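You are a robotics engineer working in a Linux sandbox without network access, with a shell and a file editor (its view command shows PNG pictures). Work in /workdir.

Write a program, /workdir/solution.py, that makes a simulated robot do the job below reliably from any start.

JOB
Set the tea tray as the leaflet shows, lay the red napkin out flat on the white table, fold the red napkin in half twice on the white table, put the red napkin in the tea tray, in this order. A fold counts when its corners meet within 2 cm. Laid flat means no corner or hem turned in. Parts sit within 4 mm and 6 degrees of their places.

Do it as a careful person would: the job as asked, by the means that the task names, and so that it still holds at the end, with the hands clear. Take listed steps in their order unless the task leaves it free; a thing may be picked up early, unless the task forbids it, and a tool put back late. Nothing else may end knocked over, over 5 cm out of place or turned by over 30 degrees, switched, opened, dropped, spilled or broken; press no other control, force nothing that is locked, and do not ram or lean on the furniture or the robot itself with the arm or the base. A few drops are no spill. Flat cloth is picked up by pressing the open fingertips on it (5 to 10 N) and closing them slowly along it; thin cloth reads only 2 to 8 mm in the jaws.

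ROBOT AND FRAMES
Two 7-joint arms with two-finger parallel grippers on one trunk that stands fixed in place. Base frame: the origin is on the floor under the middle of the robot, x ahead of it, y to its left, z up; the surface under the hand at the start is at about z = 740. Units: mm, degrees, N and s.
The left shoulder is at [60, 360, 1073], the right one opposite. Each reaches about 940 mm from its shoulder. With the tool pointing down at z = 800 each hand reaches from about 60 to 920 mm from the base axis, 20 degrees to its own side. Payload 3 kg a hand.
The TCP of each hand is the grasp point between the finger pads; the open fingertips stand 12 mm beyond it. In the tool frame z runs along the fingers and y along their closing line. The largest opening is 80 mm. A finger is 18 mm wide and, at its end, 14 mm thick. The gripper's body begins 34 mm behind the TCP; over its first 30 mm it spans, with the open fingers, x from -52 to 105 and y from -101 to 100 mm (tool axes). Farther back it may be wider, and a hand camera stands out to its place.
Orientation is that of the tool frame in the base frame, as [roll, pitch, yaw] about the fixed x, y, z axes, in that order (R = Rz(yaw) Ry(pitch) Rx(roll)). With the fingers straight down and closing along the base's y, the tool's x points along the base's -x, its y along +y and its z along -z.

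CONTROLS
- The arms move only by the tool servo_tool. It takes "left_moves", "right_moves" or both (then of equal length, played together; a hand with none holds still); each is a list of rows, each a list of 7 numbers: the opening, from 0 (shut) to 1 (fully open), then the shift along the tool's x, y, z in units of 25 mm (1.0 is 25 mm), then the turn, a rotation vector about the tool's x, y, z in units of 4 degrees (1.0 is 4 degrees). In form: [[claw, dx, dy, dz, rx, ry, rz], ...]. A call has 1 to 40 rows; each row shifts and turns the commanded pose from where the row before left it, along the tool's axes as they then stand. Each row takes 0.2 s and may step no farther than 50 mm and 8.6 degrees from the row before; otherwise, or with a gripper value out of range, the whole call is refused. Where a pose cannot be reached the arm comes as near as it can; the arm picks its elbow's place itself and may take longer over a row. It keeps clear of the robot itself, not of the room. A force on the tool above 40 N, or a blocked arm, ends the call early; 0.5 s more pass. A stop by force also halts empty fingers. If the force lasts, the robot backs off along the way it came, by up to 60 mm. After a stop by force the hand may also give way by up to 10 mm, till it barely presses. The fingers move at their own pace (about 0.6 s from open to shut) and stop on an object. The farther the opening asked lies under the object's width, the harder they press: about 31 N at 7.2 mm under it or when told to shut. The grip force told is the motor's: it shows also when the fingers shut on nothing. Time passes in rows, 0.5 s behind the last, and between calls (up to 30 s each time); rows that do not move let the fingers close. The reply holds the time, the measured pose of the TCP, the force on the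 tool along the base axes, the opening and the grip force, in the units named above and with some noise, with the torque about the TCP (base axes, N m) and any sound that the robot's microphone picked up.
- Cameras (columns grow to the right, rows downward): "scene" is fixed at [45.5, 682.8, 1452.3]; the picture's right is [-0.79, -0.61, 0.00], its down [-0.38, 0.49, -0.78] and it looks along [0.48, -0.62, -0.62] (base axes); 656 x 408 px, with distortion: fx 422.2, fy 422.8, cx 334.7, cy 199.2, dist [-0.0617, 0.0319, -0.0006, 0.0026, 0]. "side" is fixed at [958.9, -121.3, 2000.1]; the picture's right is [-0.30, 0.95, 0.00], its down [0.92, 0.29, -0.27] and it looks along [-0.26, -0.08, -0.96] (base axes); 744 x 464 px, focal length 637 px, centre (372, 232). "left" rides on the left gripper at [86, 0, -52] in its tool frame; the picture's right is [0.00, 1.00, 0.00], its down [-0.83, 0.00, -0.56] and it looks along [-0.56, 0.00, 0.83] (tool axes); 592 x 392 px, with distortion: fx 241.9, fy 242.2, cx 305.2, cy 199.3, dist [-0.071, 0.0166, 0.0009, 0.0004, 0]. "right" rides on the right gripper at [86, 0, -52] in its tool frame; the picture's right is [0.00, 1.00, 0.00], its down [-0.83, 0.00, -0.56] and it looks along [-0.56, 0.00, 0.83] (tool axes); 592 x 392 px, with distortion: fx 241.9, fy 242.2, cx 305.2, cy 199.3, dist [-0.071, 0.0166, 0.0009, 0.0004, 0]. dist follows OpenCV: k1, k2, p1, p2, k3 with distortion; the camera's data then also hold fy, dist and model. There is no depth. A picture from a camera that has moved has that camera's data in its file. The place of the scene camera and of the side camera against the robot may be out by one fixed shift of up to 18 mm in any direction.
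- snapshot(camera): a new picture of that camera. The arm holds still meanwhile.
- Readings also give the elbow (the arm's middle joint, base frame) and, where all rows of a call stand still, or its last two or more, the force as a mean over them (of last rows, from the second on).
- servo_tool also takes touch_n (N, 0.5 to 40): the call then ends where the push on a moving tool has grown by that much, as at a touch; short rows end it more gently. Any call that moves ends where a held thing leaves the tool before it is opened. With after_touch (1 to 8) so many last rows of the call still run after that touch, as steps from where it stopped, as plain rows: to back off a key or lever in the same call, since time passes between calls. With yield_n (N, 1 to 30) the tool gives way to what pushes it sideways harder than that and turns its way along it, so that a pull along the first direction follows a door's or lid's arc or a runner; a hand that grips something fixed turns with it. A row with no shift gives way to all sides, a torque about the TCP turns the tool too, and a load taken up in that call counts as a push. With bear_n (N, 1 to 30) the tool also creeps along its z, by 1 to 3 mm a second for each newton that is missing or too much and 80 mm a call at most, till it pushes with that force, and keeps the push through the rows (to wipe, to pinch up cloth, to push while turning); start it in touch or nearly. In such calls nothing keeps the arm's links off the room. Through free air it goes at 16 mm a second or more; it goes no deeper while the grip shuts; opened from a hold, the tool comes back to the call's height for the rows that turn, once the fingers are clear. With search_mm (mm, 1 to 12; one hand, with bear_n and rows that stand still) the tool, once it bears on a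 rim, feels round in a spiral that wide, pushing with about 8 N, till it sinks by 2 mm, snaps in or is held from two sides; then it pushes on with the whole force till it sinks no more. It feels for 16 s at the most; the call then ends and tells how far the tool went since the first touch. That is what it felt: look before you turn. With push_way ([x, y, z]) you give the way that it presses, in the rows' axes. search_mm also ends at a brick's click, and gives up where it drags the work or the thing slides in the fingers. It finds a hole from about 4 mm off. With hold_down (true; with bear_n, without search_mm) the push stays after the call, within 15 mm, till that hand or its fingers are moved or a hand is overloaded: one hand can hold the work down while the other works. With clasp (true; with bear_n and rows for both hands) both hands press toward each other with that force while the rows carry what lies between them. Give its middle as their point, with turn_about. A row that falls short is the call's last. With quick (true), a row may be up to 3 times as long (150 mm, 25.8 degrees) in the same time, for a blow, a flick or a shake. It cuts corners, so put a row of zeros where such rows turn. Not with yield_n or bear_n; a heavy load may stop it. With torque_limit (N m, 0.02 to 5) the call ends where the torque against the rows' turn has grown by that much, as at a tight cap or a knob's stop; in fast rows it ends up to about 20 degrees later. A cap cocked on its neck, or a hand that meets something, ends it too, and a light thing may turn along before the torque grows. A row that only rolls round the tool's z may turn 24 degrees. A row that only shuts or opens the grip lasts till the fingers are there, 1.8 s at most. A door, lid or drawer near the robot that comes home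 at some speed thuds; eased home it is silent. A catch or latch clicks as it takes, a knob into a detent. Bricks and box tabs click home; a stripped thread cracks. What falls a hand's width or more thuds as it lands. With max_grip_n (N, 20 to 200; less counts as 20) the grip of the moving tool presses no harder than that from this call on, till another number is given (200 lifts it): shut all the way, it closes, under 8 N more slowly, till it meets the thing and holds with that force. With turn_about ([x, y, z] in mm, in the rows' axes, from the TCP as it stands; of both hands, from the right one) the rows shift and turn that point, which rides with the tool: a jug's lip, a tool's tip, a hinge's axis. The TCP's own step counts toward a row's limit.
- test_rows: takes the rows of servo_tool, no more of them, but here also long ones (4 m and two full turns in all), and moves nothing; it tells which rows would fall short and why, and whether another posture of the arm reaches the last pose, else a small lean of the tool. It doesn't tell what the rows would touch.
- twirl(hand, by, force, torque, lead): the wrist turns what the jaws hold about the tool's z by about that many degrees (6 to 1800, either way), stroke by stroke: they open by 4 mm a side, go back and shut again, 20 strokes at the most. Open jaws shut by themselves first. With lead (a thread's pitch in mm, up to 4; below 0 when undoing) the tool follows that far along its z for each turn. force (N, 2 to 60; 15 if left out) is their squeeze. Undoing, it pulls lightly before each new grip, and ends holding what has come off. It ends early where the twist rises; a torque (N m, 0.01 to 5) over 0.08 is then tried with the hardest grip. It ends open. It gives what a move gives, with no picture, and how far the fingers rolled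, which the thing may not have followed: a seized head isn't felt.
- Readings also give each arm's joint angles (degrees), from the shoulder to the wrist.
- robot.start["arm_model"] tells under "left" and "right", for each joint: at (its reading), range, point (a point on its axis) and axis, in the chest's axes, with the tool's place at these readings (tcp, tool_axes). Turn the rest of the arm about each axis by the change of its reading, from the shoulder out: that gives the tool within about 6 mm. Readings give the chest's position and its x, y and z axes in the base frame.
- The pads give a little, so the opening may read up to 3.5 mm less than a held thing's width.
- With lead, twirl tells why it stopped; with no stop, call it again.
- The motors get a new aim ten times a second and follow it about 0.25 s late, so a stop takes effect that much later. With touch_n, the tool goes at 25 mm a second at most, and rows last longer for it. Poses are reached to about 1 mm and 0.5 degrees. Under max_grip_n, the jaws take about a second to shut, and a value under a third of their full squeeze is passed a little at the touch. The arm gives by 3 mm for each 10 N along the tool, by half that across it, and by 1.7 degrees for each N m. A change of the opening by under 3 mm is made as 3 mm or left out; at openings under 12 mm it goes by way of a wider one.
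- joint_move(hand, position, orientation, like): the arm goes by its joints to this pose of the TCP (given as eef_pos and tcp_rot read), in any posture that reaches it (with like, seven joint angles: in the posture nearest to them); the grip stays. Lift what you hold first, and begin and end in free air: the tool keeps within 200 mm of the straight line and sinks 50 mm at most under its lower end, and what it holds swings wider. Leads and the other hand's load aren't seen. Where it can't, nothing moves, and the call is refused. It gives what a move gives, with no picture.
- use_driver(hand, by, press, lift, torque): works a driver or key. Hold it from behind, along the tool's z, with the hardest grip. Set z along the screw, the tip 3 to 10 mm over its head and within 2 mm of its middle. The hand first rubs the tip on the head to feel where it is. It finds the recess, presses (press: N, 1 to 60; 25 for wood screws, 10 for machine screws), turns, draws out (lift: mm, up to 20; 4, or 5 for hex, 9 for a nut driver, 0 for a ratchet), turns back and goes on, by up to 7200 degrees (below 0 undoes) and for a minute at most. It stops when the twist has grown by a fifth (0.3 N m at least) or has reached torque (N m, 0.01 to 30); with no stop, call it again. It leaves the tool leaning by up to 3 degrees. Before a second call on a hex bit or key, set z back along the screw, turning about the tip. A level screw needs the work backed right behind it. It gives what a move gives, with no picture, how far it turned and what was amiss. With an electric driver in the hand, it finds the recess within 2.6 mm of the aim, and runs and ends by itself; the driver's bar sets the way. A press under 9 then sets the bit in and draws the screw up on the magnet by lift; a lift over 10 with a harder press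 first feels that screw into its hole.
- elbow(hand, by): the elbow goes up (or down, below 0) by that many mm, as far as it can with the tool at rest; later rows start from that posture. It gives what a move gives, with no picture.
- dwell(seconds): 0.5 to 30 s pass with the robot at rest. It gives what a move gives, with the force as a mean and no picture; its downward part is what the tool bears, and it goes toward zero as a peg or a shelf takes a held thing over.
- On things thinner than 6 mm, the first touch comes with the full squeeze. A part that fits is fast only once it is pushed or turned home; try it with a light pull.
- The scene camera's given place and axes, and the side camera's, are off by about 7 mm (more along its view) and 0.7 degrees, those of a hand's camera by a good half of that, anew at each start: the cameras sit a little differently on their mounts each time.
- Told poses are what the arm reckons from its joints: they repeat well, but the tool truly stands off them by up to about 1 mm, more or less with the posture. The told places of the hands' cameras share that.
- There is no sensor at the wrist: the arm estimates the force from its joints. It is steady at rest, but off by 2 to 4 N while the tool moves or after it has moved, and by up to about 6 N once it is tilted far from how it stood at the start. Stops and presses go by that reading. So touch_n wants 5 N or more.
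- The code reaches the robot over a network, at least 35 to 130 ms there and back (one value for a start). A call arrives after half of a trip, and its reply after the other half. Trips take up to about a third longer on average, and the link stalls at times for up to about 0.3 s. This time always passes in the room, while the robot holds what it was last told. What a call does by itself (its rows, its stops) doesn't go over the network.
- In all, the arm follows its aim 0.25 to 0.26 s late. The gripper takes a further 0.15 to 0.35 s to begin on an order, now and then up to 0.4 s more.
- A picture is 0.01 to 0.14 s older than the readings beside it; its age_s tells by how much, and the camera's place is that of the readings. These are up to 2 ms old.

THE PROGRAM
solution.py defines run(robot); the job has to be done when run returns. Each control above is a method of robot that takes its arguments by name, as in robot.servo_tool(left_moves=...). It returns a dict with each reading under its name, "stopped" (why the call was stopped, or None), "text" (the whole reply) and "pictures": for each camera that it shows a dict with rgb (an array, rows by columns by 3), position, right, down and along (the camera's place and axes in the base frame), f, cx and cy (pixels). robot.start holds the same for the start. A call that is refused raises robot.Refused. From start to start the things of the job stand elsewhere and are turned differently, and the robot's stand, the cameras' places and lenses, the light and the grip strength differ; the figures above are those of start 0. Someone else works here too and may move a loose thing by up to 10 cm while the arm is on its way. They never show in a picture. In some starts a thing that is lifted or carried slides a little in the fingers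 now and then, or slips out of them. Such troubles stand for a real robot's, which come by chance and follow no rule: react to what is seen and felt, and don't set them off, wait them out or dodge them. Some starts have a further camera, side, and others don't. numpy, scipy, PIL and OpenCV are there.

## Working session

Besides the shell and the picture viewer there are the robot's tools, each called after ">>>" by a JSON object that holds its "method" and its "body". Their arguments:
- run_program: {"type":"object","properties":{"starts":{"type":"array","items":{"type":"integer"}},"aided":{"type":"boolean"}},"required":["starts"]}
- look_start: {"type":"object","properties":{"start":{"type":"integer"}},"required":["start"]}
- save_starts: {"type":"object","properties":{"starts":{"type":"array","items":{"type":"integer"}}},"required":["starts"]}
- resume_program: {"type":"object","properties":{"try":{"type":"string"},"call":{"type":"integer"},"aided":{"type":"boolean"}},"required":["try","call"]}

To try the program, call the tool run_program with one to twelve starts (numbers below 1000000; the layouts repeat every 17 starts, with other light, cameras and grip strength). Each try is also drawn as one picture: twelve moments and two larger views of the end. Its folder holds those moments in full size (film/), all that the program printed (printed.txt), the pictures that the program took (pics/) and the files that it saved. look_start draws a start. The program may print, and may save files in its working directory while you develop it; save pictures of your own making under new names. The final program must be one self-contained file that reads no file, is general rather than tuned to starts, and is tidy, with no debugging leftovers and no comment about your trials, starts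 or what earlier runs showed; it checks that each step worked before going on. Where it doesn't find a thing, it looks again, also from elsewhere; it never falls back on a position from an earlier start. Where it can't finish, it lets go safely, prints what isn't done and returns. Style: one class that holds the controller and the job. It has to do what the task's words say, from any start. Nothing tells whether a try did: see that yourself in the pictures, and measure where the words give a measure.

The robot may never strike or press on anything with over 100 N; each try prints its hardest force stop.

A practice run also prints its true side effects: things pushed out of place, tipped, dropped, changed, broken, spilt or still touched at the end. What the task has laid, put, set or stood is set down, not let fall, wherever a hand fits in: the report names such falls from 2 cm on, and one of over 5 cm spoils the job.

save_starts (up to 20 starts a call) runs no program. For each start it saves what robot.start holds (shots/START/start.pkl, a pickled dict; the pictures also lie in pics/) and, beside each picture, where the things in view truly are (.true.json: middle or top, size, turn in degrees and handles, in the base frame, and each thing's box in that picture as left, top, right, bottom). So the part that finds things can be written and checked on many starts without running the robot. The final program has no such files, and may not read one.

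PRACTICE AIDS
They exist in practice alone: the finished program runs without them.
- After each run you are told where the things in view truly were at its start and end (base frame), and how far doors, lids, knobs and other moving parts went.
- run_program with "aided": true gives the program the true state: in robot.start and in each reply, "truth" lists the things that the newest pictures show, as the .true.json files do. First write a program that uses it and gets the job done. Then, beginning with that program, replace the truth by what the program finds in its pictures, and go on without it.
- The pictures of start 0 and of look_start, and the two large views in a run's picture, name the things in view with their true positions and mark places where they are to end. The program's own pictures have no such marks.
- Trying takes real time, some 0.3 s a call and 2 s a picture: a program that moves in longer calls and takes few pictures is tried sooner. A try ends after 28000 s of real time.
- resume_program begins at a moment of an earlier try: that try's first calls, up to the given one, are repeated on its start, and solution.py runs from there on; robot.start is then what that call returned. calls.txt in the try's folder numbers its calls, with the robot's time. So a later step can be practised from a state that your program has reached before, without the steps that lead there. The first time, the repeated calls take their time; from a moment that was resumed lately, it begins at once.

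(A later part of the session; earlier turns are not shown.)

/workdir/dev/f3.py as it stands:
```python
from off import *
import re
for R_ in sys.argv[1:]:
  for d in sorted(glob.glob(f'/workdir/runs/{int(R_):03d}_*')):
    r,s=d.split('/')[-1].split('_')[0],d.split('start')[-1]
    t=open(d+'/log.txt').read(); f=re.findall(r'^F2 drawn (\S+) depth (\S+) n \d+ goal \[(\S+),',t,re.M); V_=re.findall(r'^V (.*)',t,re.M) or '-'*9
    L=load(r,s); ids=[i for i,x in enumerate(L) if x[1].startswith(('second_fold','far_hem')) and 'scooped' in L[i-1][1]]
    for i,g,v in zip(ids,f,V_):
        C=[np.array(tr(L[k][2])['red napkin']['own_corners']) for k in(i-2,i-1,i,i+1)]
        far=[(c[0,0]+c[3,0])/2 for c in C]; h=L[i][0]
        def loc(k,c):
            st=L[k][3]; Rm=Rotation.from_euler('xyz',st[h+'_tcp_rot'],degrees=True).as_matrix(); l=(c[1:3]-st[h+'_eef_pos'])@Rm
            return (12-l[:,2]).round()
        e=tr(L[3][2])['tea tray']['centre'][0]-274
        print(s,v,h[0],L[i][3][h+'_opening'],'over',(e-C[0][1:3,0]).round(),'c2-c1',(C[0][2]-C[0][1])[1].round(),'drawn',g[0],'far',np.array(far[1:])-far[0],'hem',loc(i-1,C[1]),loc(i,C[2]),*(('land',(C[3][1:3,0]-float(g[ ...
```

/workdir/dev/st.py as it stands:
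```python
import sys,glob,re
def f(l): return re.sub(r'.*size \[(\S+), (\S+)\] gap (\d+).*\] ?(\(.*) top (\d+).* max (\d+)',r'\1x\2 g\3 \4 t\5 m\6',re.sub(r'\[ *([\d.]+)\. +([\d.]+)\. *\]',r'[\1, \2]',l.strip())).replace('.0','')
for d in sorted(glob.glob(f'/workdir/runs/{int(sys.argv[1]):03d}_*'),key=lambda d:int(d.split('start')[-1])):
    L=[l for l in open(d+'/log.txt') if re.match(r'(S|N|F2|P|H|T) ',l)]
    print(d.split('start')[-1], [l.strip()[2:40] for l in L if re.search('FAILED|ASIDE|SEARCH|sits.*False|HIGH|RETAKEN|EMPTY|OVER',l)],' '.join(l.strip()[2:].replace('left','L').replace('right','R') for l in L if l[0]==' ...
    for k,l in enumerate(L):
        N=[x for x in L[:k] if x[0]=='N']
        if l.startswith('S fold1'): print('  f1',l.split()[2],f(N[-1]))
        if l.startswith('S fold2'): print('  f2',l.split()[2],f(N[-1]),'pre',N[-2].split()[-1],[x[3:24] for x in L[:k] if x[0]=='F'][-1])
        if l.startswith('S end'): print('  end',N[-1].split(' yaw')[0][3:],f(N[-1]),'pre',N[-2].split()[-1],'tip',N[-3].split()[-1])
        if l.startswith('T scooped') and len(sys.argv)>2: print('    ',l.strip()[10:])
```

>>> {"method": "run_program", "body": {"starts": [97,98,99,100,101,102,103,104,106,126,111,113], "aided": true}}

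```text
start 97: the program ran to its end; ended at 506 s after 245 calls; force stops 0; side effects: none; picture: runs/076_start97/film.png
truly, at the start (base frame, mm): tea glass middle [501.0, -24.0, 784.0], turned 87.0 degrees; tea infuser middle [470.0, -502.0, 776.0], turned -30.0 degrees; sugar pot middle [419.0, -335.0, 768.0], turned 45.0 degrees; sugar pot lid middle [414.0, -101.0, 756.0], turned 109.0 degrees; milk jug middle [423.0, -228.0, 774.0], turned 96.0 degrees; red napkin middle [651.0, 157.0, 744.0], its own corners [[678.0, 114.0, 741.0], [816.0, 285.0, 741.0], [609.0, 138.0, 741.0], [481.0, 39.0, 741.0]], 70% lying open; white table top [675.0, -167.0, 740.0], turned 90.0 degrees; tea tray top [625.0, -212.0, 747.0], turned -90.0 degrees; tea tray middle [625.0, -260.0, 750.0], turned -90.0 degrees; leaflet middle [874.0, -157.0, 873.0], turned -90.0 degrees
truly, at the end (base frame, mm): tea glass middle [712.0, -389.0, 791.0], turned 88.0 degrees; tea infuser middle [712.0, -390.0, 811.0], turned -33.0 degrees; sugar pot middle [626.0, -389.0, 775.0], turned 15.0 degrees; sugar pot lid middle [625.0, -389.0, 811.0], turned 153.0 degrees; milk jug middle [538.0, -389.0, 781.0], turned 97.0 degrees; red napkin middle [610.0, -193.0, 750.0], its own corners [[540.0, -110.0, 748.0], [543.0, -112.0, 750.0], [547.0, -122.0, 755.0], [547.0, -117.0, 748.0]], 26% lying open; white table top [675.0, -167.0, 740.0], turned 90.0 degrees; tea tray top [625.0, -212.0, 747.0], turned -90.0 degrees; pizza box right lid wing middle [441.0, 609.0, 741.0], turned to 0.0 degrees (shut 90.0, open 0.0); pizza box right back ear middle [431.0, 740.0, 741.0], turned to 0.0 degrees (shut 90.0, open 0.0); pizza box lid middle [558.0, 612.0, 741.0], turned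 to 0.0 degrees (shut 90.0, open 0.0); pizza box back wall middle [558.0, 739.0, 741.0], turned to -0.0 degrees (shut 90.0, open 0.0); pizza box lid flap middle [558.0, 490.0, 741.0], turned to 0.0 degrees (shut 90.0, open 0.0); pizza box right side middle [431.0, 872.0, 741.0], turned to 0.0 degrees (shut 90.0, open 0.0); pizza box middle [558.0, 872.0, 741.0], turned 180.0 degrees; pizza box left lid wing middle [675.0, 609.0, 741.0], turned to 0.0 degrees (shut 90.0, open 0.0)
truly, parts that move: pizza box right lid wing turns from 90 (shut) to 0 (open) degrees: 0 at the start, 0 to 0 on the way, 0 at the end; pizza box right back ear turns from 90 (shut) to 0 (open) degrees: 0 at the start, 0 to 0 on the way, 0 at the end; pizza box lid turns from 90 (shut) to 0 (open) degrees: 0 at the start, 0 to 0 on the way, 0 at the end; pizza box back wall turns from 90 (shut) to 0 (open) degrees: -0 at the start, -0 to -0 on the way, -0 at the end; pizza box lid flap turns from 90 (shut) to 0 (open) degrees: 0 at the start, 0 to 0 on the way, 0 at the end; pizza box right side turns from 90 (shut) to 0 (open) degrees: 0 at the start, 0 to 0 on the way, 0 at the end; pizza box left lid wing turns from 90 (shut) to 0 (open) degrees: 0 at the start, 0 to 0 on the way, 0 at the end

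start 98: the program ran to its end; ended at 507 s after 252 calls; force stops 0; side effects: none; picture: runs/076_start98/film.png
truly, at the start (base frame, mm): tea glass middle [483.0, 22.0, 784.0], turned 166.0 degrees; tea infuser middle [519.0, -437.0, 776.0], turned -164.0 degrees; sugar pot middle [536.0, -322.0, 768.0], turned 90.0 degrees; sugar pot lid middle [519.0, -148.0, 756.0], turned 93.0 degrees; milk jug middle [498.0, -230.0, 774.0], turned 91.0 degrees; red napkin middle [716.0, 169.0, 744.0], its own corners [[741.0, 126.0, 741.0], [888.0, 288.0, 741.0], [674.0, 153.0, 741.0], [541.0, 59.0, 741.0]], 71% lying open; white table top [775.0, -167.0, 740.0], turned 90.0 degrees; tea tray top [725.0, -212.0, 747.0], turned -90.0 degrees; tea tray middle [725.0, -260.0, 750.0], turned -90.0 degrees
truly, at the end (base frame, mm): tea glass middle [813.0, -389.0, 791.0], turned 165.0 degrees; tea infuser middle [813.0, -389.0, 811.0], turned -164.0 degrees; sugar pot middle [725.0, -388.0, 775.0], turned 30.0 degrees; sugar pot lid middle [725.0, -388.0, 811.0], turned 49.0 degrees; milk jug middle [638.0, -389.0, 781.0], turned 91.0 degrees; red napkin middle [711.0, -194.0, 749.0], its own corners [[641.0, -111.0, 749.0], [639.0, -115.0, 749.0], [639.0, -122.0, 752.0], [645.0, -121.0, 748.0]], 27% lying open; white table top [775.0, -167.0, 740.0], turned 90.0 degrees; tea tray top [725.0, -212.0, 747.0], turned -90.0 degrees; pizza box right lid wing middle [541.0, 609.0, 741.0], turned to 0.0 degrees (shut 90.0, open 0.0); pizza box lid middle [658.0, 612.0, 741.0], turned to 0.0 degrees (shut 90.0, open 0.0); pizza box back wall middle [658.0, 739.0, 741.0], turned to -0.0 degrees (shut 90.0, open 0.0); pizza box lid flap middle [658.0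, 490.0, 741.0], turned to 0.0 degrees (shut 90.0, open 0.0)
truly, parts that move: pizza box right lid wing turns from 90 (shut) to 0 (open) degrees: 0 at the start, 0 to 0 on the way, 0 at the end; pizza box lid turns from 90 (shut) to 0 (open) degrees: 0 at the start, 0 to 0 on the way, 0 at the end; pizza box back wall turns from 90 (shut) to 0 (open) degrees: -0 at the start, -0 to -0 on the way, -0 at the end; pizza box lid flap turns from 90 (shut) to 0 (open) degrees: 0 at the start, 0 to 0 on the way, 0 at the end; pizza box right back ear turns from 90 (shut) to 0 (open) degrees: 0 at the start, 0 to 0 on the way, 0 at the end; pizza box right side turns from 90 (shut) to 0 (open) degrees: 0 at the start, 0 to 0 on the way, 0 at the end; pizza box left lid wing turns from 90 (shut) to 0 (open) degrees: 0 at the start, 0 to 0 on the way, 0 at the end; pizza box left back ear turns from 90 (shut) to 0 (open) degrees: 0 at the start, 0 to 0 on the way, 0 at the end

start 99: the program ran to its end; ended at 493 s after 238 calls; force stops 0; side effects: none; picture: runs/076_start99/film.png
truly, at the start (base frame, mm): tea glass middle [481.0, 67.0, 784.0], turned -71.0 degrees; tea infuser middle [461.0, -375.0, 776.0], turned 50.0 degrees; sugar pot middle [489.0, -244.0, 768.0], turned -4.0 degrees; sugar pot lid middle [465.0, -39.0, 756.0], turned 179.0 degrees; milk jug middle [492.0, -153.0, 774.0], turned -2.0 degrees; red napkin middle [675.0, 262.0, 744.0], its own corners [[701.0, 219.0, 741.0], [841.0, 388.0, 741.0], [633.0, 244.0, 741.0], [504.0, 146.0, 741.0]], 70% lying open; white table top [725.0, -67.0, 740.0], turned 90.0 degrees; tea tray top [675.0, -112.0, 747.0], turned -90.0 degrees; tea tray middle [675.0, -160.0, 750.0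], turned -90.0 degrees
truly, at the end (base frame, mm): tea glass middle [762.0, -289.0, 791.0], turned -71.0 degrees; tea infuser middle [763.0, -289.0, 811.0], turned 50.0 degrees; sugar pot middle [674.0, -289.0, 775.0], turned -49.0 degrees; sugar pot lid middle [674.0, -289.0, 811.0], turned -135.0 degrees; milk jug middle [588.0, -289.0, 781.0], turned -2.0 degrees; red napkin middle [660.0, -91.0, 749.0], its own corners [[591.0, -11.0, 748.0], [590.0, -11.0, 750.0], [591.0, -21.0, 755.0], [595.0, -19.0, 748.0]], 26% lying open; white table top [725.0, -67.0, 740.0], turned 90.0 degrees; tea tray top [675.0, -112.0, 747.0], turned -90.0 degrees; pizza box right lid wing middle [491.0, 709.0, 741.0], turned to 0.0 degrees (shut 90.0, open 0.0); pizza box right back ear middle [481.0, 840.0, 741.0], turned to 0.0 degrees (shut 90.0, open 0.0); pizza box lid flap middle [608.0, 590.0, 741.0], turned to 0.0 degrees (shut 90.0, open 0.0); pizza box lid middle [608.0, 712.0, 741.0], turned to 0.0 degrees (shut 90.0, open 0.0); pizza box back wall middle [608.0, 839.0, 741.0], turned to -0.0 degrees (shut 90.0, open 0.0)
truly, parts that move: pizza box right lid wing turns from 90 (shut) to 0 (open) degrees: 0 at the start, 0 to 0 on the way, 0 at the end; pizza box right back ear turns from 90 (shut) to 0 (open) degrees: 0 at the start, 0 to 0 on the way, 0 at the end; pizza box lid flap turns from 90 (shut) to 0 (open) degrees: 0 at the start, 0 to 0 on the way, 0 at the end; pizza box lid turns from 90 (shut) to 0 (open) degrees: 0 at the start, 0 to 0 on the way, 0 at the end; pizza box back wall turns from 90 (shut) to 0 (open) degrees: -0 at the start, -0 to -0 on the way, -0 at the end; pizza box left lid wing turns from 90 (shut) to 0 (open) degrees: 0 at the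 start, 0 to 0 on the way, 0 at the end

start 100: the program ran to its end; ended at 498 s after 241 calls; force stops 0; side effects: none; picture: runs/076_start100/film.png
truly, at the start (base frame, mm): tea glass middle [388.0, 93.0, 784.0], turned 110.0 degrees; tea infuser middle [482.0, -531.0, 776.0], turned -104.0 degrees; sugar pot middle [419.0, -278.0, 768.0], turned 53.0 degrees; sugar pot lid middle [415.0, -66.0, 756.0], turned 69.0 degrees; milk jug middle [424.0, -181.0, 774.0], turned 98.0 degrees; red napkin middle [605.0, 247.0, 744.0], its own corners [[632.0, 204.0, 741.0], [772.0, 373.0, 741.0], [563.0, 229.0, 741.0], [435.0, 130.0, 741.0]], 71% lying open; white table top [675.0, -117.0, 740.0], turned 90.0 degrees; tea tray top [625.0, -162.0, 747.0], turned -90.0 degrees; tea tray middle [625.0, -210.0, 750.0], turned -90.0 degrees
truly, at the end (base frame, mm): tea glass middle [713.0, -339.0, 791.0], turned 111.0 degrees; tea infuser middle [714.0, -338.0, 811.0], turned -103.0 degrees; sugar pot middle [626.0, -340.0, 775.0], turned 7.0 degrees; sugar pot lid middle [626.0, -340.0, 811.0], turned 125.0 degrees; milk jug middle [539.0, -340.0, 781.0], turned 100.0 degrees; red napkin middle [608.0, -143.0, 750.0], its own corners [[538.0, -63.0, 749.0], [539.0, -61.0, 749.0], [542.0, -70.0, 757.0], [541.0, -70.0, 748.0]], 26% lying open; white table top [675.0, -117.0, 740.0], turned 90.0 degrees; tea tray top [625.0, -162.0, 747.0], turned -90.0 degrees; pizza box right lid wing middle [441.0, 659.0, 741.0], turned to 0.0 degrees (shut 90.0, open 0.0); pizza box right back ear middle [431.0, 790.0, 741.0], turned to 0.0 degrees (shut 90.0, open 0.0); pizza box lid middle [558.0, 662.0, 741.0], turned to 0.0 degrees (shut 90.0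, open 0.0); pizza box lid flap middle [558.0, 540.0, 741.0], turned to 0.0 degrees (shut 90.0, open 0.0); pizza box back wall middle [558.0, 789.0, 741.0], turned to -0.0 degrees (shut 90.0, open 0.0); pizza box left lid wing middle [675.0, 659.0, 741.0], turned to 0.0 degrees (shut 90.0, open 0.0); pizza box right side middle [431.0, 922.0, 741.0], turned to 0.0 degrees (shut 90.0, open 0.0)
truly, parts that move: pizza box right lid wing turns from 90 (shut) to 0 (open) degrees: 0 at the start, 0 to 0 on the way, 0 at the end; pizza box right back ear turns from 90 (shut) to 0 (open) degrees: 0 at the start, 0 to 0 on the way, 0 at the end; pizza box lid turns from 90 (shut) to 0 (open) degrees: 0 at the start, 0 to 0 on the way, 0 at the end; pizza box lid flap turns from 90 (shut) to 0 (open) degrees: 0 at the start, 0 to 0 on the way, 0 at the end; pizza box back wall turns from 90 (shut) to 0 (open) degrees: -0 at the start, -0 to -0 on the way, -0 at the end; pizza box left lid wing turns from 90 (shut) to 0 (open) degrees: 0 at the start, 0 to 0 on the way, 0 at the end; pizza box right side turns from 90 (shut) to 0 (open) degrees: 0 at the start, 0 to 0 on the way, 0 at the end

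start 101: the program ran to its end; ended at 471 s after 227 calls; force stops 0; side effects: none; picture: runs/076_start101/film.png
truly, at the start (base frame, mm): tea glass middle [406.0, 2.0, 784.0], turned 94.0 degrees; tea infuser middle [416.0, -468.0, 776.0], turned -29.0 degrees; sugar pot middle [425.0, -294.0, 768.0], turned 115.0 degrees; sugar pot lid middle [407.0, -94.0, 756.0], turned 47.0 degrees; milk jug middle [382.0, -188.0, 774.0], turned -86.0 degrees; red napkin middle [613.0, 210.0, 744.0], its own corners [[648.0, 173.0, 741.0], [750.0, 368.0, 741.0], [577.0, 184.0, 741.0], [471.0, 61.0, 741.0]], 71% lying open; white table top [675.0, -117.0, 740.0], turned 90.0 degrees; tea tray top [625.0, -162.0, 747.0], turned -90.0 degrees; tea tray middle [625.0, -210.0, 750.0], turned -90.0 degrees
truly, at the end (base frame, mm): tea glass middle [712.0, -340.0, 791.0], turned 94.0 degrees; tea infuser middle [711.0, -340.0, 811.0], turned -30.0 degrees; sugar pot middle [626.0, -340.0, 775.0], turned 55.0 degrees; sugar pot lid middle [625.0, -339.0, 811.0], turned 138.0 degrees; milk jug middle [539.0, -339.0, 781.0], turned -85.0 degrees; red napkin middle [612.0, -144.0, 749.0], its own corners [[539.0, -64.0, 749.0], [540.0, -66.0, 750.0], [542.0, -78.0, 756.0], [543.0, -71.0, 748.0]], 26% lying open; white table top [675.0, -117.0, 740.0], turned 90.0 degrees; tea tray top [625.0, -162.0, 747.0], turned -90.0 degrees; pizza box right lid wing middle [440.0, 659.0, 741.0], turned to 0.0 degrees (shut 90.0, open 0.0); pizza box lid middle [558.0, 663.0, 741.0], turned to 0.0 degrees (shut 90.0, open 0.0); pizza box lid flap middle [558.0, 540.0, 741.0], turned to 0.0 degrees (shut 90.0, open 0.0); pizza box back wall middle [558.0,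 790.0, 741.0], turned to -0.0 degrees (shut 90.0, open 0.0); pizza box left lid wing middle [675.0, 659.0, 741.0], turned to 0.0 degrees (shut 90.0, open 0.0)
truly, parts that move: pizza box right lid wing turns from 90 (shut) to 0 (open) degrees: 0 at the start, 0 to 0 on the way, 0 at the end; pizza box lid turns from 90 (shut) to 0 (open) degrees: 0 at the start, 0 to 0 on the way, 0 at the end; pizza box lid flap turns from 90 (shut) to 0 (open) degrees: 0 at the start, 0 to 0 on the way, 0 at the end; pizza box left lid wing turns from 90 (shut) to 0 (open) degrees: 0 at the start, 0 to 0 on the way, 0 at the end; pizza box right back ear turns from 90 (shut) to 0 (open) degrees: 0 at the start, 0 to 0 on the way, 0 at the end; pizza box back wall turns from 90 (shut) to 0 (open) degrees: -0 at the start, -0 to -0 on the way, -0 at the end; pizza box right side turns from 90 (shut) to 0 (open) degrees: 0 at the start, 0 to 0 on the way, 0 at the end; pizza box left back ear turns from 90 (shut) to 0 (open) degrees: 0 at the start, 0 to 0 on the way, 0 at the end

start 102: the program ran to its end; ended at 482 s after 233 calls; force stops 0; side effects: none; picture: runs/076_start102/film.png
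truly, at the start (base frame, mm): tea glass middle [531.0, 30.0, 784.0], turned -82.0 degrees; tea infuser middle [610.0, -426.0, 776.0], turned -148.0 degrees; sugar pot middle [525.0, -297.0, 768.0], turned -134.0 degrees; sugar pot lid middle [522.0, -53.0, 756.0], turned 75.0 degrees; milk jug middle [496.0, -150.0, 774.0], turned 91.0 degrees; red napkin middle [694.0, 279.0, 744.0], its own corners [[735.0, 251.0, 741.0], [798.0, 460.0, 741.0], [662.0, 246.0, 741.0], [583.0, 105.0, 741.0]], 70% lying open; white table top [775.0, -67.0, 740.0], turned 90.0 degrees; tea tray top [725.0, -112.0, 747.0], turned -90.0 degrees; tea tray middle [725.0, -160.0, 750.0], turned -90.0 degrees
truly, at the end (base frame, mm): tea glass middle [812.0, -289.0, 791.0], turned -81.0 degrees; tea infuser middle [812.0, -289.0, 811.0], turned -148.0 degrees; sugar pot middle [724.0, -289.0, 775.0], turned -133.0 degrees; sugar pot lid middle [724.0, -288.0, 811.0], turned 165.0 degrees; milk jug middle [640.0, -289.0, 781.0], turned 92.0 degrees; red napkin middle [710.0, -92.0, 750.0], its own corners [[636.0, -10.0, 748.0], [640.0, -14.0, 749.0], [642.0, -27.0, 753.0], [642.0, -18.0, 748.0]], 26% lying open; white table top [775.0, -67.0, 740.0], turned 90.0 degrees; tea tray top [725.0, -112.0, 747.0], turned -90.0 degrees; pizza box right lid wing middle [540.0, 709.0, 741.0], turned to 0.0 degrees (shut 90.0, open 0.0); pizza box lid flap middle [658.0, 590.0, 741.0], turned to 0.0 degrees (shut 90.0, open 0.0); pizza box lid middle [658.0, 713.0, 741.0], turned to 0.0 degrees (shut 90.0, open 0.0)
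truly, parts that move: pizza box right lid wing turns from 90 (shut) to 0 (open) degrees: 0 at the start, 0 to 0 on the way, 0 at the end; pizza box lid flap turns from 90 (shut) to 0 (open) degrees: 0 at the start, 0 to 0 on the way, 0 at the end; pizza box lid turns from 90 (shut) to 0 (open) degrees: 0 at the start, 0 to 0 on the way, 0 at the end; pizza box left lid wing turns from 90 (shut) to 0 (open) degrees: 0 at the start, 0 to 0 on the way, 0 at the end

start 103: the program ran to its end; ended at 469 s after 234 calls; force stops 0; side effects: none; picture: runs/076_start103/film.png
truly, at the start (base frame, mm): tea glass middle [505.0, -33.0, 784.0], turned 56.0 degrees; tea infuser middle [534.0, -444.0, 776.0], turned 124.0 degrees; sugar pot middle [531.0, -573.0, 768.0], turned -118.0 degrees; sugar pot lid middle [513.0, -276.0, 756.0], turned -137.0 degrees; milk jug middle [499.0, -177.0, 774.0], turned 156.0 degrees; red napkin middle [755.0, 160.0, 744.0], its own corners [[794.0, 128.0, 741.0], [869.0, 336.0, 741.0], [722.0, 129.0, 741.0], [634.0, -7.0, 741.0]], 71% lying open; white table top [775.0, -167.0, 740.0], turned 90.0 degrees; tea tray top [725.0, -212.0, 747.0], turned -90.0 degrees; tea tray middle [725.0, -260.0, 750.0], turned -90.0 degrees
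truly, at the end (base frame, mm): tea glass middle [812.0, -389.0, 791.0], turned 56.0 degrees; tea infuser middle [811.0, -388.0, 811.0], turned 124.0 degrees; sugar pot middle [725.0, -390.0, 775.0], turned -118.0 degrees; sugar pot lid middle [724.0, -390.0, 811.0], turned 147.0 degrees; milk jug middle [639.0, -390.0, 781.0], turned 156.0 degrees; red napkin middle [715.0, -189.0, 750.0], its own corners [[637.0, -113.0, 749.0], [642.0, -115.0, 750.0], [643.0, -124.0, 754.0], [640.0, -118.0, 748.0]], 26% lying open; white table top [775.0, -167.0, 740.0], turned 90.0 degrees; tea tray top [725.0, -212.0, 747.0], turned -90.0 degrees; pizza box right lid wing middle [541.0, 609.0, 741.0], turned to 0.0 degrees (shut 90.0, open 0.0); pizza box lid middle [658.0, 612.0, 741.0], turned to 0.0 degrees (shut 90.0, open 0.0); pizza box back wall middle [658.0, 739.0, 741.0], turned to -0.0 degrees (shut 90.0, open 0.0); pizza box lid flap middle [658.0, 490.0, 741.0], turned to 0.0 degrees (shut 90.0, open 0.0)
truly, parts that move: pizza box right lid wing turns from 90 (shut) to 0 (open) degrees: 0 at the start, 0 to 0 on the way, 0 at the end; pizza box lid turns from 90 (shut) to 0 (open) degrees: 0 at the start, 0 to 0 on the way, 0 at the end; pizza box back wall turns from 90 (shut) to 0 (open) degrees: -0 at the start, -0 to -0 on the way, -0 at the end; pizza box lid flap turns from 90 (shut) to 0 (open) degrees: 0 at the start, 0 to 0 on the way, 0 at the end; pizza box left lid wing turns from 90 (shut) to 0 (open) degrees: 0 at the start, 0 to 0 on the way, 0 at the end

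start 104: the program ran to its end; ended at 95 s after 54 calls; force stops 0; side effects: none; picture: runs/076_start104/film.png
truly, at the start (base frame, mm): tea glass middle [459.0, -109.0, 784.0], turned 72.0 degrees; tea infuser middle [479.0, -538.0, 776.0], turned -97.0 degrees; sugar pot middle [464.0, -427.0, 768.0], turned -91.0 degrees; sugar pot lid middle [456.0, -192.0, 756.0], turned 86.0 degrees; milk jug middle [457.0, -340.0, 774.0], turned -67.0 degrees; red napkin middle [684.0, 133.0, 744.0], its own corners [[712.0, 90.0, 741.0], [843.0, 268.0, 741.0], [643.0, 113.0, 741.0], [520.0, 8.0, 741.0]], 71% lying open; white table top [725.0, -217.0, 740.0], turned 90.0 degrees; tea tray top [675.0, -262.0, 747.0], turned -90.0 degrees; tea tray middle [675.0, -310.0, 750.0], turned -90.0 degrees
truly, at the end (base frame, mm): tea glass middle [760.0, -439.0, 791.0], turned 72.0 degrees; tea infuser middle [440.0, -488.0, 776.0], turned -100.0 degrees; sugar pot middle [464.0, -427.0, 768.0], turned -91.0 degrees; sugar pot lid middle [456.0, -192.0, 756.0], turned 86.0 degrees; milk jug middle [457.0, -340.0, 774.0], turned -67.0 degrees; red napkin middle [684.0, 133.0, 744.0], its own corners [[712.0, 90.0, 741.0], [843.0, 268.0, 741.0], [643.0, 113.0, 741.0], [520.0, 8.0, 741.0]], 71% lying open; white table top [725.0, -217.0, 740.0], turned 90.0 degrees; tea tray top [675.0, -262.0, 747.0], turned -90.0 degrees; pizza box right lid wing middle [490.0, 559.0, 741.0], turned to 0.0 degrees (shut 90.0, open 0.0); pizza box lid middle [608.0, 563.0, 741.0], turned to 0.0 degrees (shut 90.0, open 0.0); pizza box lid flap middle [608.0, 440.0, 741.0], turned to 0.0 degrees (shut 90.0, open 0.0); tea tray middle [675.0, -310.0, 750.0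], turned -90.0 degrees
truly, parts that move: pizza box right lid wing turns from 90 (shut) to 0 (open) degrees: 0 at the start, 0 to 0 on the way, 0 at the end; pizza box lid turns from 90 (shut) to 0 (open) degrees: 0 at the start, 0 to 0 on the way, 0 at the end; pizza box lid flap turns from 90 (shut) to 0 (open) degrees: 0 at the start, 0 to 0 on the way, 0 at the end

start 106: the program ran to its end; ended at 514 s after 247 calls; force stops 0; side effects: none; picture: runs/076_start106/film.png
truly, at the start (base frame, mm): tea glass middle [372.0, -89.0, 784.0], turned 69.0 degrees; tea infuser middle [379.0, -534.0, 776.0], turned -179.0 degrees; sugar pot middle [490.0, -608.0, 768.0], turned -135.0 degrees; sugar pot lid middle [388.0, -200.0, 756.0], turned 163.0 degrees; milk jug middle [329.0, -315.0, 774.0], turned 27.0 degrees; red napkin middle [588.0, 85.0, 744.0], its own corners [[623.0, 48.0, 741.0], [724.0, 243.0, 741.0], [551.0, 58.0, 741.0], [447.0, -65.0, 741.0]], 70% lying open; white table top [625.0, -217.0, 740.0], turned 90.0 degrees; tea tray top [575.0, -262.0, 747.0], turned -90.0 degrees; tea tray middle [575.0, -310.0, 750.0], turned -90.0 degrees
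truly, at the end (base frame, mm): tea glass middle [662.0, -439.0, 791.0], turned 69.0 degrees; tea infuser middle [662.0, -439.0, 811.0], turned -179.0 degrees; sugar pot middle [576.0, -439.0, 775.0], turned -135.0 degrees; sugar pot lid middle [576.0, -439.0, 811.0], turned -122.0 degrees; milk jug middle [490.0, -440.0, 781.0], turned 27.0 degrees; red napkin middle [564.0, -241.0, 749.0], its own corners [[487.0, -166.0, 749.0], [488.0, -169.0, 750.0], [490.0, -177.0, 755.0], [491.0, -172.0, 748.0]], 26% lying open; white table top [625.0, -217.0, 740.0], turned 90.0 degrees; tea tray top [575.0, -262.0, 747.0], turned -90.0 degrees; pizza box right lid wing middle [390.0, 559.0, 741.0], turned to 0.0 degrees (shut 90.0, open 0.0); pizza box back wall middle [508.0, 690.0, 741.0], turned to -0.0 degrees (shut 90.0, open 0.0); pizza box lid middle [508.0, 563.0, 741.0], turned to 0.0 degrees (shut 90.0, open 0.0); tea tray middle [575.0, -310.0, 750.0], turned -90.0 degrees; pizza box lid flap middle [508.0, 440.0, 741.0], turned to 0.0 degrees (shut 90.0, open 0.0); pizza box left back ear middle [635.0, 690.0, 741.0], turned to 0.0 degrees (shut 90.0, open 0.0); pizza box left lid wing middle [625.0, 559.0, 741.0], turned to 0.0 degrees (shut 90.0, open 0.0); pizza box left side middle [635.0, 822.0, 741.0], turned to 0.0 degrees (shut 90.0, open 0.0)
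truly, parts that move: pizza box lid turns from 90 (shut) to 0 (open) degrees: 0 at the start, 0 to 0 on the way, 0 at the end; pizza box lid flap turns from 90 (shut) to 0 (open) degrees: 0 at the start, 0 to 0 on the way, 0 at the end; pizza box left lid wing turns from 90 (shut) to 0 (open) degrees: 0 at the start, 0 to 0 on the way, 0 at the end; pizza box right lid wing turns from 90 (shut) to 0 (open) degrees: 0 at the start, 0 to 0 on the way, 0 at the end; pizza box left back ear turns from 90 (shut) to 0 (open) degrees: 0 at the start, 0 to 0 on the way, 0 at the end; pizza box back wall turns from 90 (shut) to 0 (open) degrees: -0 at the start, -0 to -0 on the way, -0 at the end; pizza box left side turns from 90 (shut) to 0 (open) degrees: 0 at the start, 0 to 0 on the way, 0 at the end

start 126: the program ran to its end; ended at 477 s after 238 calls; force stops 0; side effects: none; picture: runs/076_start126/film.png
truly, at the start (base frame, mm): tea glass middle [322.0, 116.0, 784.0], turned -125.0 degrees; tea infuser middle [422.0, -413.0, 776.0], turned 170.0 degrees; sugar pot middle [342.0, -216.0, 768.0], turned 89.0 degrees; sugar pot lid middle [290.0, 19.0, 756.0], turned -133.0 degrees; milk jug middle [325.0, -80.0, 774.0], turned 97.0 degrees; red napkin middle [442.0, 328.0, 744.0], its own corners [[479.0, 292.0, 741.0], [579.0, 487.0, 741.0], [405.0, 302.0, 741.0], [301.0, 179.0, 741.0]], 70% lying open; white table top [575.0, -17.0, 740.0], turned 90.0 degrees; tea tray top [525.0, -62.0, 747.0], turned -90.0 degrees; leaflet middle [782.0, -232.0, 873.0], turned -88.0 degrees; tea tray middle [525.0, -110.0, 750.0], turned -90.0 degrees
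truly, at the end (base frame, mm): tea glass middle [612.0, -238.0, 791.0], turned -125.0 degrees; tea infuser middle [612.0, -238.0, 811.0], turned 170.0 degrees; sugar pot middle [525.0, -238.0, 775.0], turned -1.0 degrees; sugar pot lid middle [524.0, -238.0, 811.0], turned -88.0 degrees; milk jug middle [439.0, -239.0, 781.0], turned 98.0 degrees; red napkin middle [510.0, -44.0, 750.0], its own corners [[442.0, 41.0, 748.0], [442.0, 33.0, 749.0], [445.0, 24.0, 756.0], [444.0, 30.0, 747.0]], 27% lying open; white table top [575.0, -17.0, 740.0], turned 90.0 degrees; tea tray top [525.0, -62.0, 747.0], turned -90.0 degrees; pizza box lid flap middle [458.0, 640.0, 741.0], turned to 0.0 degrees (shut 90.0, open 0.0); pizza box right lid wing middle [340.0, 759.0, 741.0], turned to 0.0 degrees (shut 90.0, open 0.0); pizza box lid middle [458.0, 763.0, 741.0], turned to 0.0 degrees (shut 90.0, open 0.0); pizza box left lid wing middle [575.0, 759.0, 741.0], turned to 0.0 degrees (shut 90.0, open 0.0); pizza box back wall middle [458.0, 890.0, 741.0], turned to -0.0 degrees (shut 90.0, open 0.0); pizza box right back ear middle [331.0, 890.0, 741.0], turned to 0.0 degrees (shut 90.0, open 0.0); pizza box left back ear middle [585.0, 890.0, 741.0], turned to 0.0 degrees (shut 90.0, open 0.0)
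truly, parts that move: pizza box lid flap turns from 90 (shut) to 0 (open) degrees: 0 at the start, 0 to 0 on the way, 0 at the end; pizza box right lid wing turns from 90 (shut) to 0 (open) degrees: 0 at the start, 0 to 0 on the way, 0 at the end; pizza box lid turns from 90 (shut) to 0 (open) degrees: 0 at the start, 0 to 0 on the way, 0 at the end; pizza box left lid wing turns from 90 (shut) to 0 (open) degrees: 0 at the start, 0 to 0 on the way, 0 at the end; pizza box back wall turns from 90 (shut) to 0 (open) degrees: -0 at the start, -0 to -0 on the way, -0 at the end; pizza box left back ear turns from 90 (shut) to 0 (open) degrees: 0 at the start, 0 to 0 on the way, 0 at the end; pizza box right back ear turns from 90 (shut) to 0 (open) degrees: 0 at the start, 0 to 0 on the way, 0 at the end

start 111: the program ran to its end; ended at 465 s after 230 calls; force stops 0; side effects: none; picture: runs/076_start111/film.png
truly, at the start (base frame, mm): tea glass middle [511.0, -114.0, 784.0], turned -93.0 degrees; tea infuser middle [504.0, -401.0, 776.0], turned 177.0 degrees; sugar pot middle [654.0, -578.0, 768.0], turned -51.0 degrees; sugar pot lid middle [539.0, -194.0, 756.0], turned 80.0 degrees; milk jug middle [540.0, -300.0, 774.0], turned 167.0 degrees; red napkin middle [666.0, 147.0, 744.0], its own corners [[705.0, 116.0, 741.0], [780.0, 321.0, 741.0], [633.0, 116.0, 741.0], [545.0, -21.0, 741.0]], 70% lying open; white table top [775.0, -217.0, 740.0], turned 90.0 degrees; tea tray top [725.0, -262.0, 747.0], turned -90.0 degrees; tea tray middle [725.0, -310.0, 750.0], turned -90.0 degrees
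truly, at the end (base frame, mm): tea glass middle [812.0, -439.0, 791.0], turned -93.0 degrees; tea infuser middle [812.0, -439.0, 811.0], turned 178.0 degrees; sugar pot middle [725.0, -439.0, 775.0], turned -51.0 degrees; sugar pot lid middle [725.0, -439.0, 811.0], turned 141.0 degrees; milk jug middle [638.0, -440.0, 781.0], turned 167.0 degrees; red napkin middle [711.0, -241.0, 750.0], its own corners [[645.0, -156.0, 749.0], [641.0, -162.0, 749.0], [642.0, -171.0, 754.0], [647.0, -165.0, 748.0]], 27% lying open; white table top [775.0, -217.0, 740.0], turned 90.0 degrees; tea tray top [725.0, -262.0, 747.0], turned -90.0 degrees; pizza box right lid wing middle [541.0, 559.0, 741.0], turned to 0.0 degrees (shut 90.0, open 0.0); pizza box back wall middle [658.0, 689.0, 741.0], turned to -0.0 degrees (shut 90.0, open 0.0); pizza box lid middle [658.0, 562.0, 741.0], turned to 0.0 degrees (shut 90.0, open 0.0)
truly, parts that move: pizza box right back ear turns from 90 (shut) to 0 (open) degrees: 0 at the start, 0 to 0 on the way, 0 at the end; pizza box right lid wing turns from 90 (shut) to 0 (open) degrees: 0 at the start, 0 to 0 on the way, 0 at the end; pizza box back wall turns from 90 (shut) to 0 (open) degrees: -0 at the start, -0 to -0 on the way, -0 at the end; pizza box lid turns from 90 (shut) to 0 (open) degrees: 0 at the start, 0 to 0 on the way, 0 at the end; pizza box lid flap turns from 90 (shut) to 0 (open) degrees: 0 at the start, 0 to 0 on the way, 0 at the end; pizza box left lid wing turns from 90 (shut) to 0 (open) degrees: 0 at the start, 0 to 0 on the way, 0 at the end

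start 113: the program ran to its end; ended at 497 s after 240 calls; force stops 0; side effects: none; picture: runs/076_start113/film.png
truly, at the start (base frame, mm): tea glass middle [480.0, 73.0, 784.0], turned 149.0 degrees; tea infuser middle [482.0, -365.0, 776.0], turned 76.0 degrees; sugar pot middle [462.0, -239.0, 768.0], turned 86.0 degrees; sugar pot lid middle [483.0, -22.0, 756.0], turned 60.0 degrees; milk jug middle [468.0, -133.0, 774.0], turned -178.0 degrees; red napkin middle [622.0, 289.0, 744.0], its own corners [[662.0, 258.0, 741.0], [736.0, 464.0, 741.0], [589.0, 257.0, 741.0], [503.0, 120.0, 741.0]], 71% lying open; white table top [725.0, -67.0, 740.0], turned 90.0 degrees; tea tray top [675.0, -112.0, 747.0], turned -90.0 degrees; tea tray middle [675.0, -160.0, 750.0], turned -90.0 degrees; leaflet middle [934.0, -174.0, 873.0], turned -87.0 degrees
truly, at the end (base frame, mm): tea glass middle [762.0, -289.0, 791.0], turned 149.0 degrees; tea infuser middle [762.0, -289.0, 811.0], turned 77.0 degrees; sugar pot middle [674.0, -289.0, 775.0], turned 56.0 degrees; sugar pot lid middle [673.0, -288.0, 811.0], turned 149.0 degrees; milk jug middle [589.0, -289.0, 781.0], turned -178.0 degrees; red napkin middle [663.0, -90.0, 749.0], its own corners [[589.0, -11.0, 748.0], [589.0, -14.0, 749.0], [591.0, -23.0, 753.0], [594.0, -18.0, 748.0]], 26% lying open; white table top [725.0, -67.0, 740.0], turned 90.0 degrees; tea tray top [675.0, -112.0, 747.0], turned -90.0 degrees; pizza box right lid wing middle [490.0, 709.0, 741.0], turned to 0.0 degrees (shut 90.0, open 0.0); pizza box lid flap middle [608.0, 590.0, 741.0], turned to 0.0 degrees (shut 90.0, open 0.0); pizza box lid middle [608.0, 713.0, 741.0], turned to 0.0 degrees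 (shut 90.0, open 0.0)
truly, parts that move: pizza box lid flap turns from 90 (shut) to 0 (open) degrees: 0 at the start, 0 to 0 on the way, 0 at the end; pizza box lid turns from 90 (shut) to 0 (open) degrees: 0 at the start, 0 to 0 on the way, 0 at the end; pizza box back wall turns from 90 (shut) to 0 (open) degrees: -0 at the start, -0 to -0 on the way, -0 at the end; pizza box left lid wing turns from 90 (shut) to 0 (open) degrees: 0 at the start, 0 to 0 on the way, 0 at the end; pizza box right lid wing turns from 90 (shut) to 0 (open) degrees: 0 at the start, 0 to 0 on the way, 0 at the end
```

```bash
cd /workdir; python3 dev/st.py 76 | cut -c1-200; cd dev; python3 f3.py 76; grep -c "^S ok" ../runs/076*/log.txt | tr '\n' ' '
```

```text
97 ['SEARCH tea infuser'] L 2.1 R 2.1 R 2.3 R 3.4
  f1 174 160x323 g10 (-22,-312,1) (0,0,2) (-7,9,1) (-31,-304,1) t755 m321
  f2 210 168x163 g12 (-1,1,2) (0,0,2) (-6,-5,8) (-7,-7,1) t768 m10 pre 10 drawn 10.5 depth 1.5 
  end [-8. 64.] 173x165 g11 (-3,2,8) (0,0,10) (4,-10,15) (4,-5,8) t763 m16 pre 16 tip 13
98 ['ASIDE sugar pot lid', 'HIGH milk jug 6.6', 'HIGH milk jug 8.5', 'HIGH milk jug 6.6', 'HIGH milk jug 8.2', 'HIGH milk jug 6.3', 'HIGH milk jug 6.3', 'sits milk jug True high 6.3 RETAKEN of', 'FAIL
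  f1 181 160x322 g9 (-4,-312,2) (0,0,2) (-6,9,1) (-8,-305,1) t754 m321
  f2 215 163x170 g14 (2,-2,2) (0,0,2) (-6,-1,5) (-5,-6,1) t756 m9 pre 9 drawn 6.0 depth 4.5 n
  end [-8. 63.] 167x169 g7 (2,4,9) (0,0,9) (0,-7,12) (6,-6,8) t761 m12 pre 12 tip 9
99 [] L 1.9 R 1.9 L 2.1 R 3.4
  f1 167 160x323 g10 (-21,-312,1) (0,0,2) (-6,9,1) (-27,-304,1) t754 m321
  f2 201 162x169 g14 (-1,1,1) (0,0,2) (-6,-2,9) (-8,-6,1) t760 m10 pre 10 drawn 6.0 depth -1.5 
  end [-12.  66.] 167x166 g8 (1,0,8) (0,0,10) (1,-10,15) (5,-8,8) t762 m12 pre 12 tip 12
100 ['HIGH sugar pot lid 5.9', 'HIGH sugar pot lid 6.4', 'HIGH sugar pot lid 6.0', 'HIGH sugar pot lid 7.0'] L 2.0 R 2.0 R 2.3 R 3.3
  f1 170 159x323 g10 (-12,-310,1) (0,0,2) (-6,10,1) (-18,-303,1) t754 m320
  f2 206 166x162 g9 (-3,3,1) (0,0,2) (-4,-1,10) (-10,-3,1) t758 m11 pre 10 drawn 10.5 depth -1.5
  end [-10.  66.] 167x171 g8 (-1,-2,9) (0,0,9) (3,-9,17) (2,-9,8) t762 m12 pre 12 tip 12
101 [] L 2.0 R 2.0 R 2.2 R 3.1
  f1 156 159x325 g10 (-6,-314,2) (0,0,2) (-5,7,1) (-13,-306,1) t754 m321
  f2 192 162x169 g13 (0,1,1) (0,0,3) (-10,-2,11) (-7,-6,1) t761 m14 pre 17 drawn 9.1 depth 0.1 n
  end [-9. 63.] 165x167 g7 (-1,2,9) (0,0,10) (2,-12,16) (3,-5,8) t760 m16 pre 16 tip 14
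102 [] L 2.0 R 2.0 L 2.0 R 3.1
  f1 162 159x322 g9 (-14,-313,1) (0,0,2) (-5,7,1) (-20,-305,1) t754 m320
  f2 196 164x159 g8 (0,5,2) (0,0,3) (-11,-2,8) (-4,-2,1) t764 m14 pre 14 drawn 10.5 depth 4.5 
  end [-5. 66.] 171x166 g10 (-4,4,8) (0,0,9) (2,-13,13) (2,-4,8) t764 m19 pre 18 tip 18
103 [] L 2.0 R 2.0 L 2.3 R 3.1
  f1 163 160x321 g10 (-18,-309,3) (0,0,2) (-6,9,1) (-21,-305,1) t754 m318
  f2 197 168x161 g9 (-2,3,2) (0,0,2) (-7,-2,7) (-5,0,1) t761 m9 pre 8 drawn 12.0 depth 0.0 
  end [-3. 67.] 168x164 g8 (-5,2,9) (0,0,10) (1,-9,14) (-2,-3,8) t767 m13 pre 13 tip 11
104 ['SEARCH tea infuser', 'SEARCH tea infuser', 'SEARCH tea infuser', 'SEARCH tea infuser', 'SEARCH tea infuser', 'FAILED the tea infuser does not show c'] 
106 ['ASIDE milk jug'] L 2.1 R 2.1 R 2.2 R 3.4
  f1 176 159x324 g9 (3,-313,2) (0,0,2) (-5,9,1) (-4,-304,1) t755 m322
  f2 212 161x169 g13 (2,2,2) (0,0,3) (-6,-2,12) (-6,-4,1) t760 m13 pre 16 drawn 10.5 depth 0.0 
  end [-5. 66.] 167x167 g6 (-1,3,9) (0,0,10) (2,-8,15) (3,-3,8) t761 m13 pre 13 tip 13
111 ['FAILED the tea infuser is no longer se'] L 2.0 R 2.0 L 2.0 R 3.1
  f1 159 161x324 g10 (-22,-312,2) (0,0,2) (-5,9,1) (-25,-305,1) t755 m321
  f2 193 170x162 g10 (3,-6,2) (0,0,2) (-7,-1,7) (-3,-9,1) t757 m12 pre 12 drawn 7.5 depth 0.0 n
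  end [-7. 66.] 170x168 g9 (4,6,9) (0,0,9) (1,-9,14) (6,-3,8) t764 m16 pre 16 tip 14
113 [] L 2.0 R 2.0 L 2.2 R 3.2
  f1 169 160x324 g10 (-10,-313,2) (0,0,2) (-5,8,1) (-16,-306,1) t754 m321
  f2 203 167x161 g9 (3,1,1) (0,0,3) (-6,-1,7) (-4,-5,1) t758 m11 pre 11 drawn 7.4 depth 5.8 n
  end [-6. 67.] 166x166 g6 (0,3,8) (0,0,9) (2,-9,13) (5,-4,8) t761 m13 pre 13 tip 13
126 ['FAILED the tea infuser is no longer se'] L 2.2 R 2.2 R 11.9 R 3.2
  f1 159 160x322 g11 (-21,-312,2) (0,0,2) (-6,10,1) (-24,-304,1) t754 m322
  f2 199 168x160 g9 (5,-1,2) (0,0,3) (-7,-5,10) (-3,-4,1) t760 m15 pre 17 drawn 4.5 depth 0.0 n
  end [-6. 63.] 170x167 g9 (0,8,8) (0,0,9) (3,-9,16) (2,-3,7) t763 m19 pre 23 tip 18
100 - r 2.3 over [11. 16.] c2-c1 -5.0 drawn 10.5 far [  0. -10. -10.] hem [16. 14.] [20. 17.] land [32. 27.] c0-c1 -3
101 - r 2.2 over [13. 16.] c2-c1 -6.0 drawn 9.1 far [ 0. -9. -9.] hem [10. -2.] [ 9. -7.] land [32. 21.] c0-c1 0
102 - l 2.0 over [12. 17.] c2-c1 -6.0 drawn 10.5 far [ -0.5 -10.   -5.5] hem [10.  8.] [17. 10.] land [35. 24.] c0-c1 0
103 - l 2.3 over [10. 15.] c2-c1 -5.0 drawn 12.0 far [ -1.  -11.5 -10.5] hem [14. 15.] [16.  8.] land [34. 28.] c0-c1 -2
106 - r 2.2 over [13. 18.] c2-c1 -5.0 drawn 10.5 far [ 0.  -8.5 -8.5] hem [9. 0.] [13. -2.] land [31. 24.] c0-c1 2
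111 - l 2.0 over [13. 17.] c2-c1 -5.0 drawn 7.5 far [ 0.  -7.  -6.5] hem [ 9. 13.] [12.  5.] land [30. 23.] c0-c1 3
113 - l 2.2 over [14. 18.] c2-c1 -4.0 drawn 7.4 far [ 0.5 -6.  -5.5] hem [10. 12.] [11.  5.] land [30. 24.] c0-c1 3
126 - r 11.9 over [12. 16.] c2-c1 -6.0 drawn 4.5 far [ 0.  -5.  -4.5] hem [12.  7.] [14. 14.] land [27. 19.] c0-c1 5
97 - r 2.3 over [13. 17.] c2-c1 -7.0 drawn 10.5 far [ 0.  -9.5 -9.5] hem [16. 19.] [19. 18.] land [32. 26.] c0-c1 -1
98 - l 2.3 over [13. 18.] c2-c1 -6.0 drawn 6.0 far [ 0.  -5.5 -5. ] hem [ 9. 14.] [ 9. 15.] land [30. 24.] c0-c1 2
99 - l 2.1 over [11. 15.] c2-c1 -6.0 drawn 6.0 far [ 0.  -4.  -4.5] hem [ 6. 10.] [9. 2.] land [34. 28.] c0-c1 -1
../runs/076_start100/log.txt:1 ../runs/076_start101/log.txt:1 ../runs/076_start102/log.txt:1 ../runs/076_start103/log.txt:1 ../runs/076_start104/log.txt:0 ../runs/076_start106/log.txt:1 ../runs/076_start111/log.txt:0 ../runs/076_start113/log.txt:1 ../runs/076_start126/log.txt:0 ../runs/076_start97/log.txt:1 ../runs/076_start98/log.txt:0 ../runs/076_start99/log.txt:1 
```

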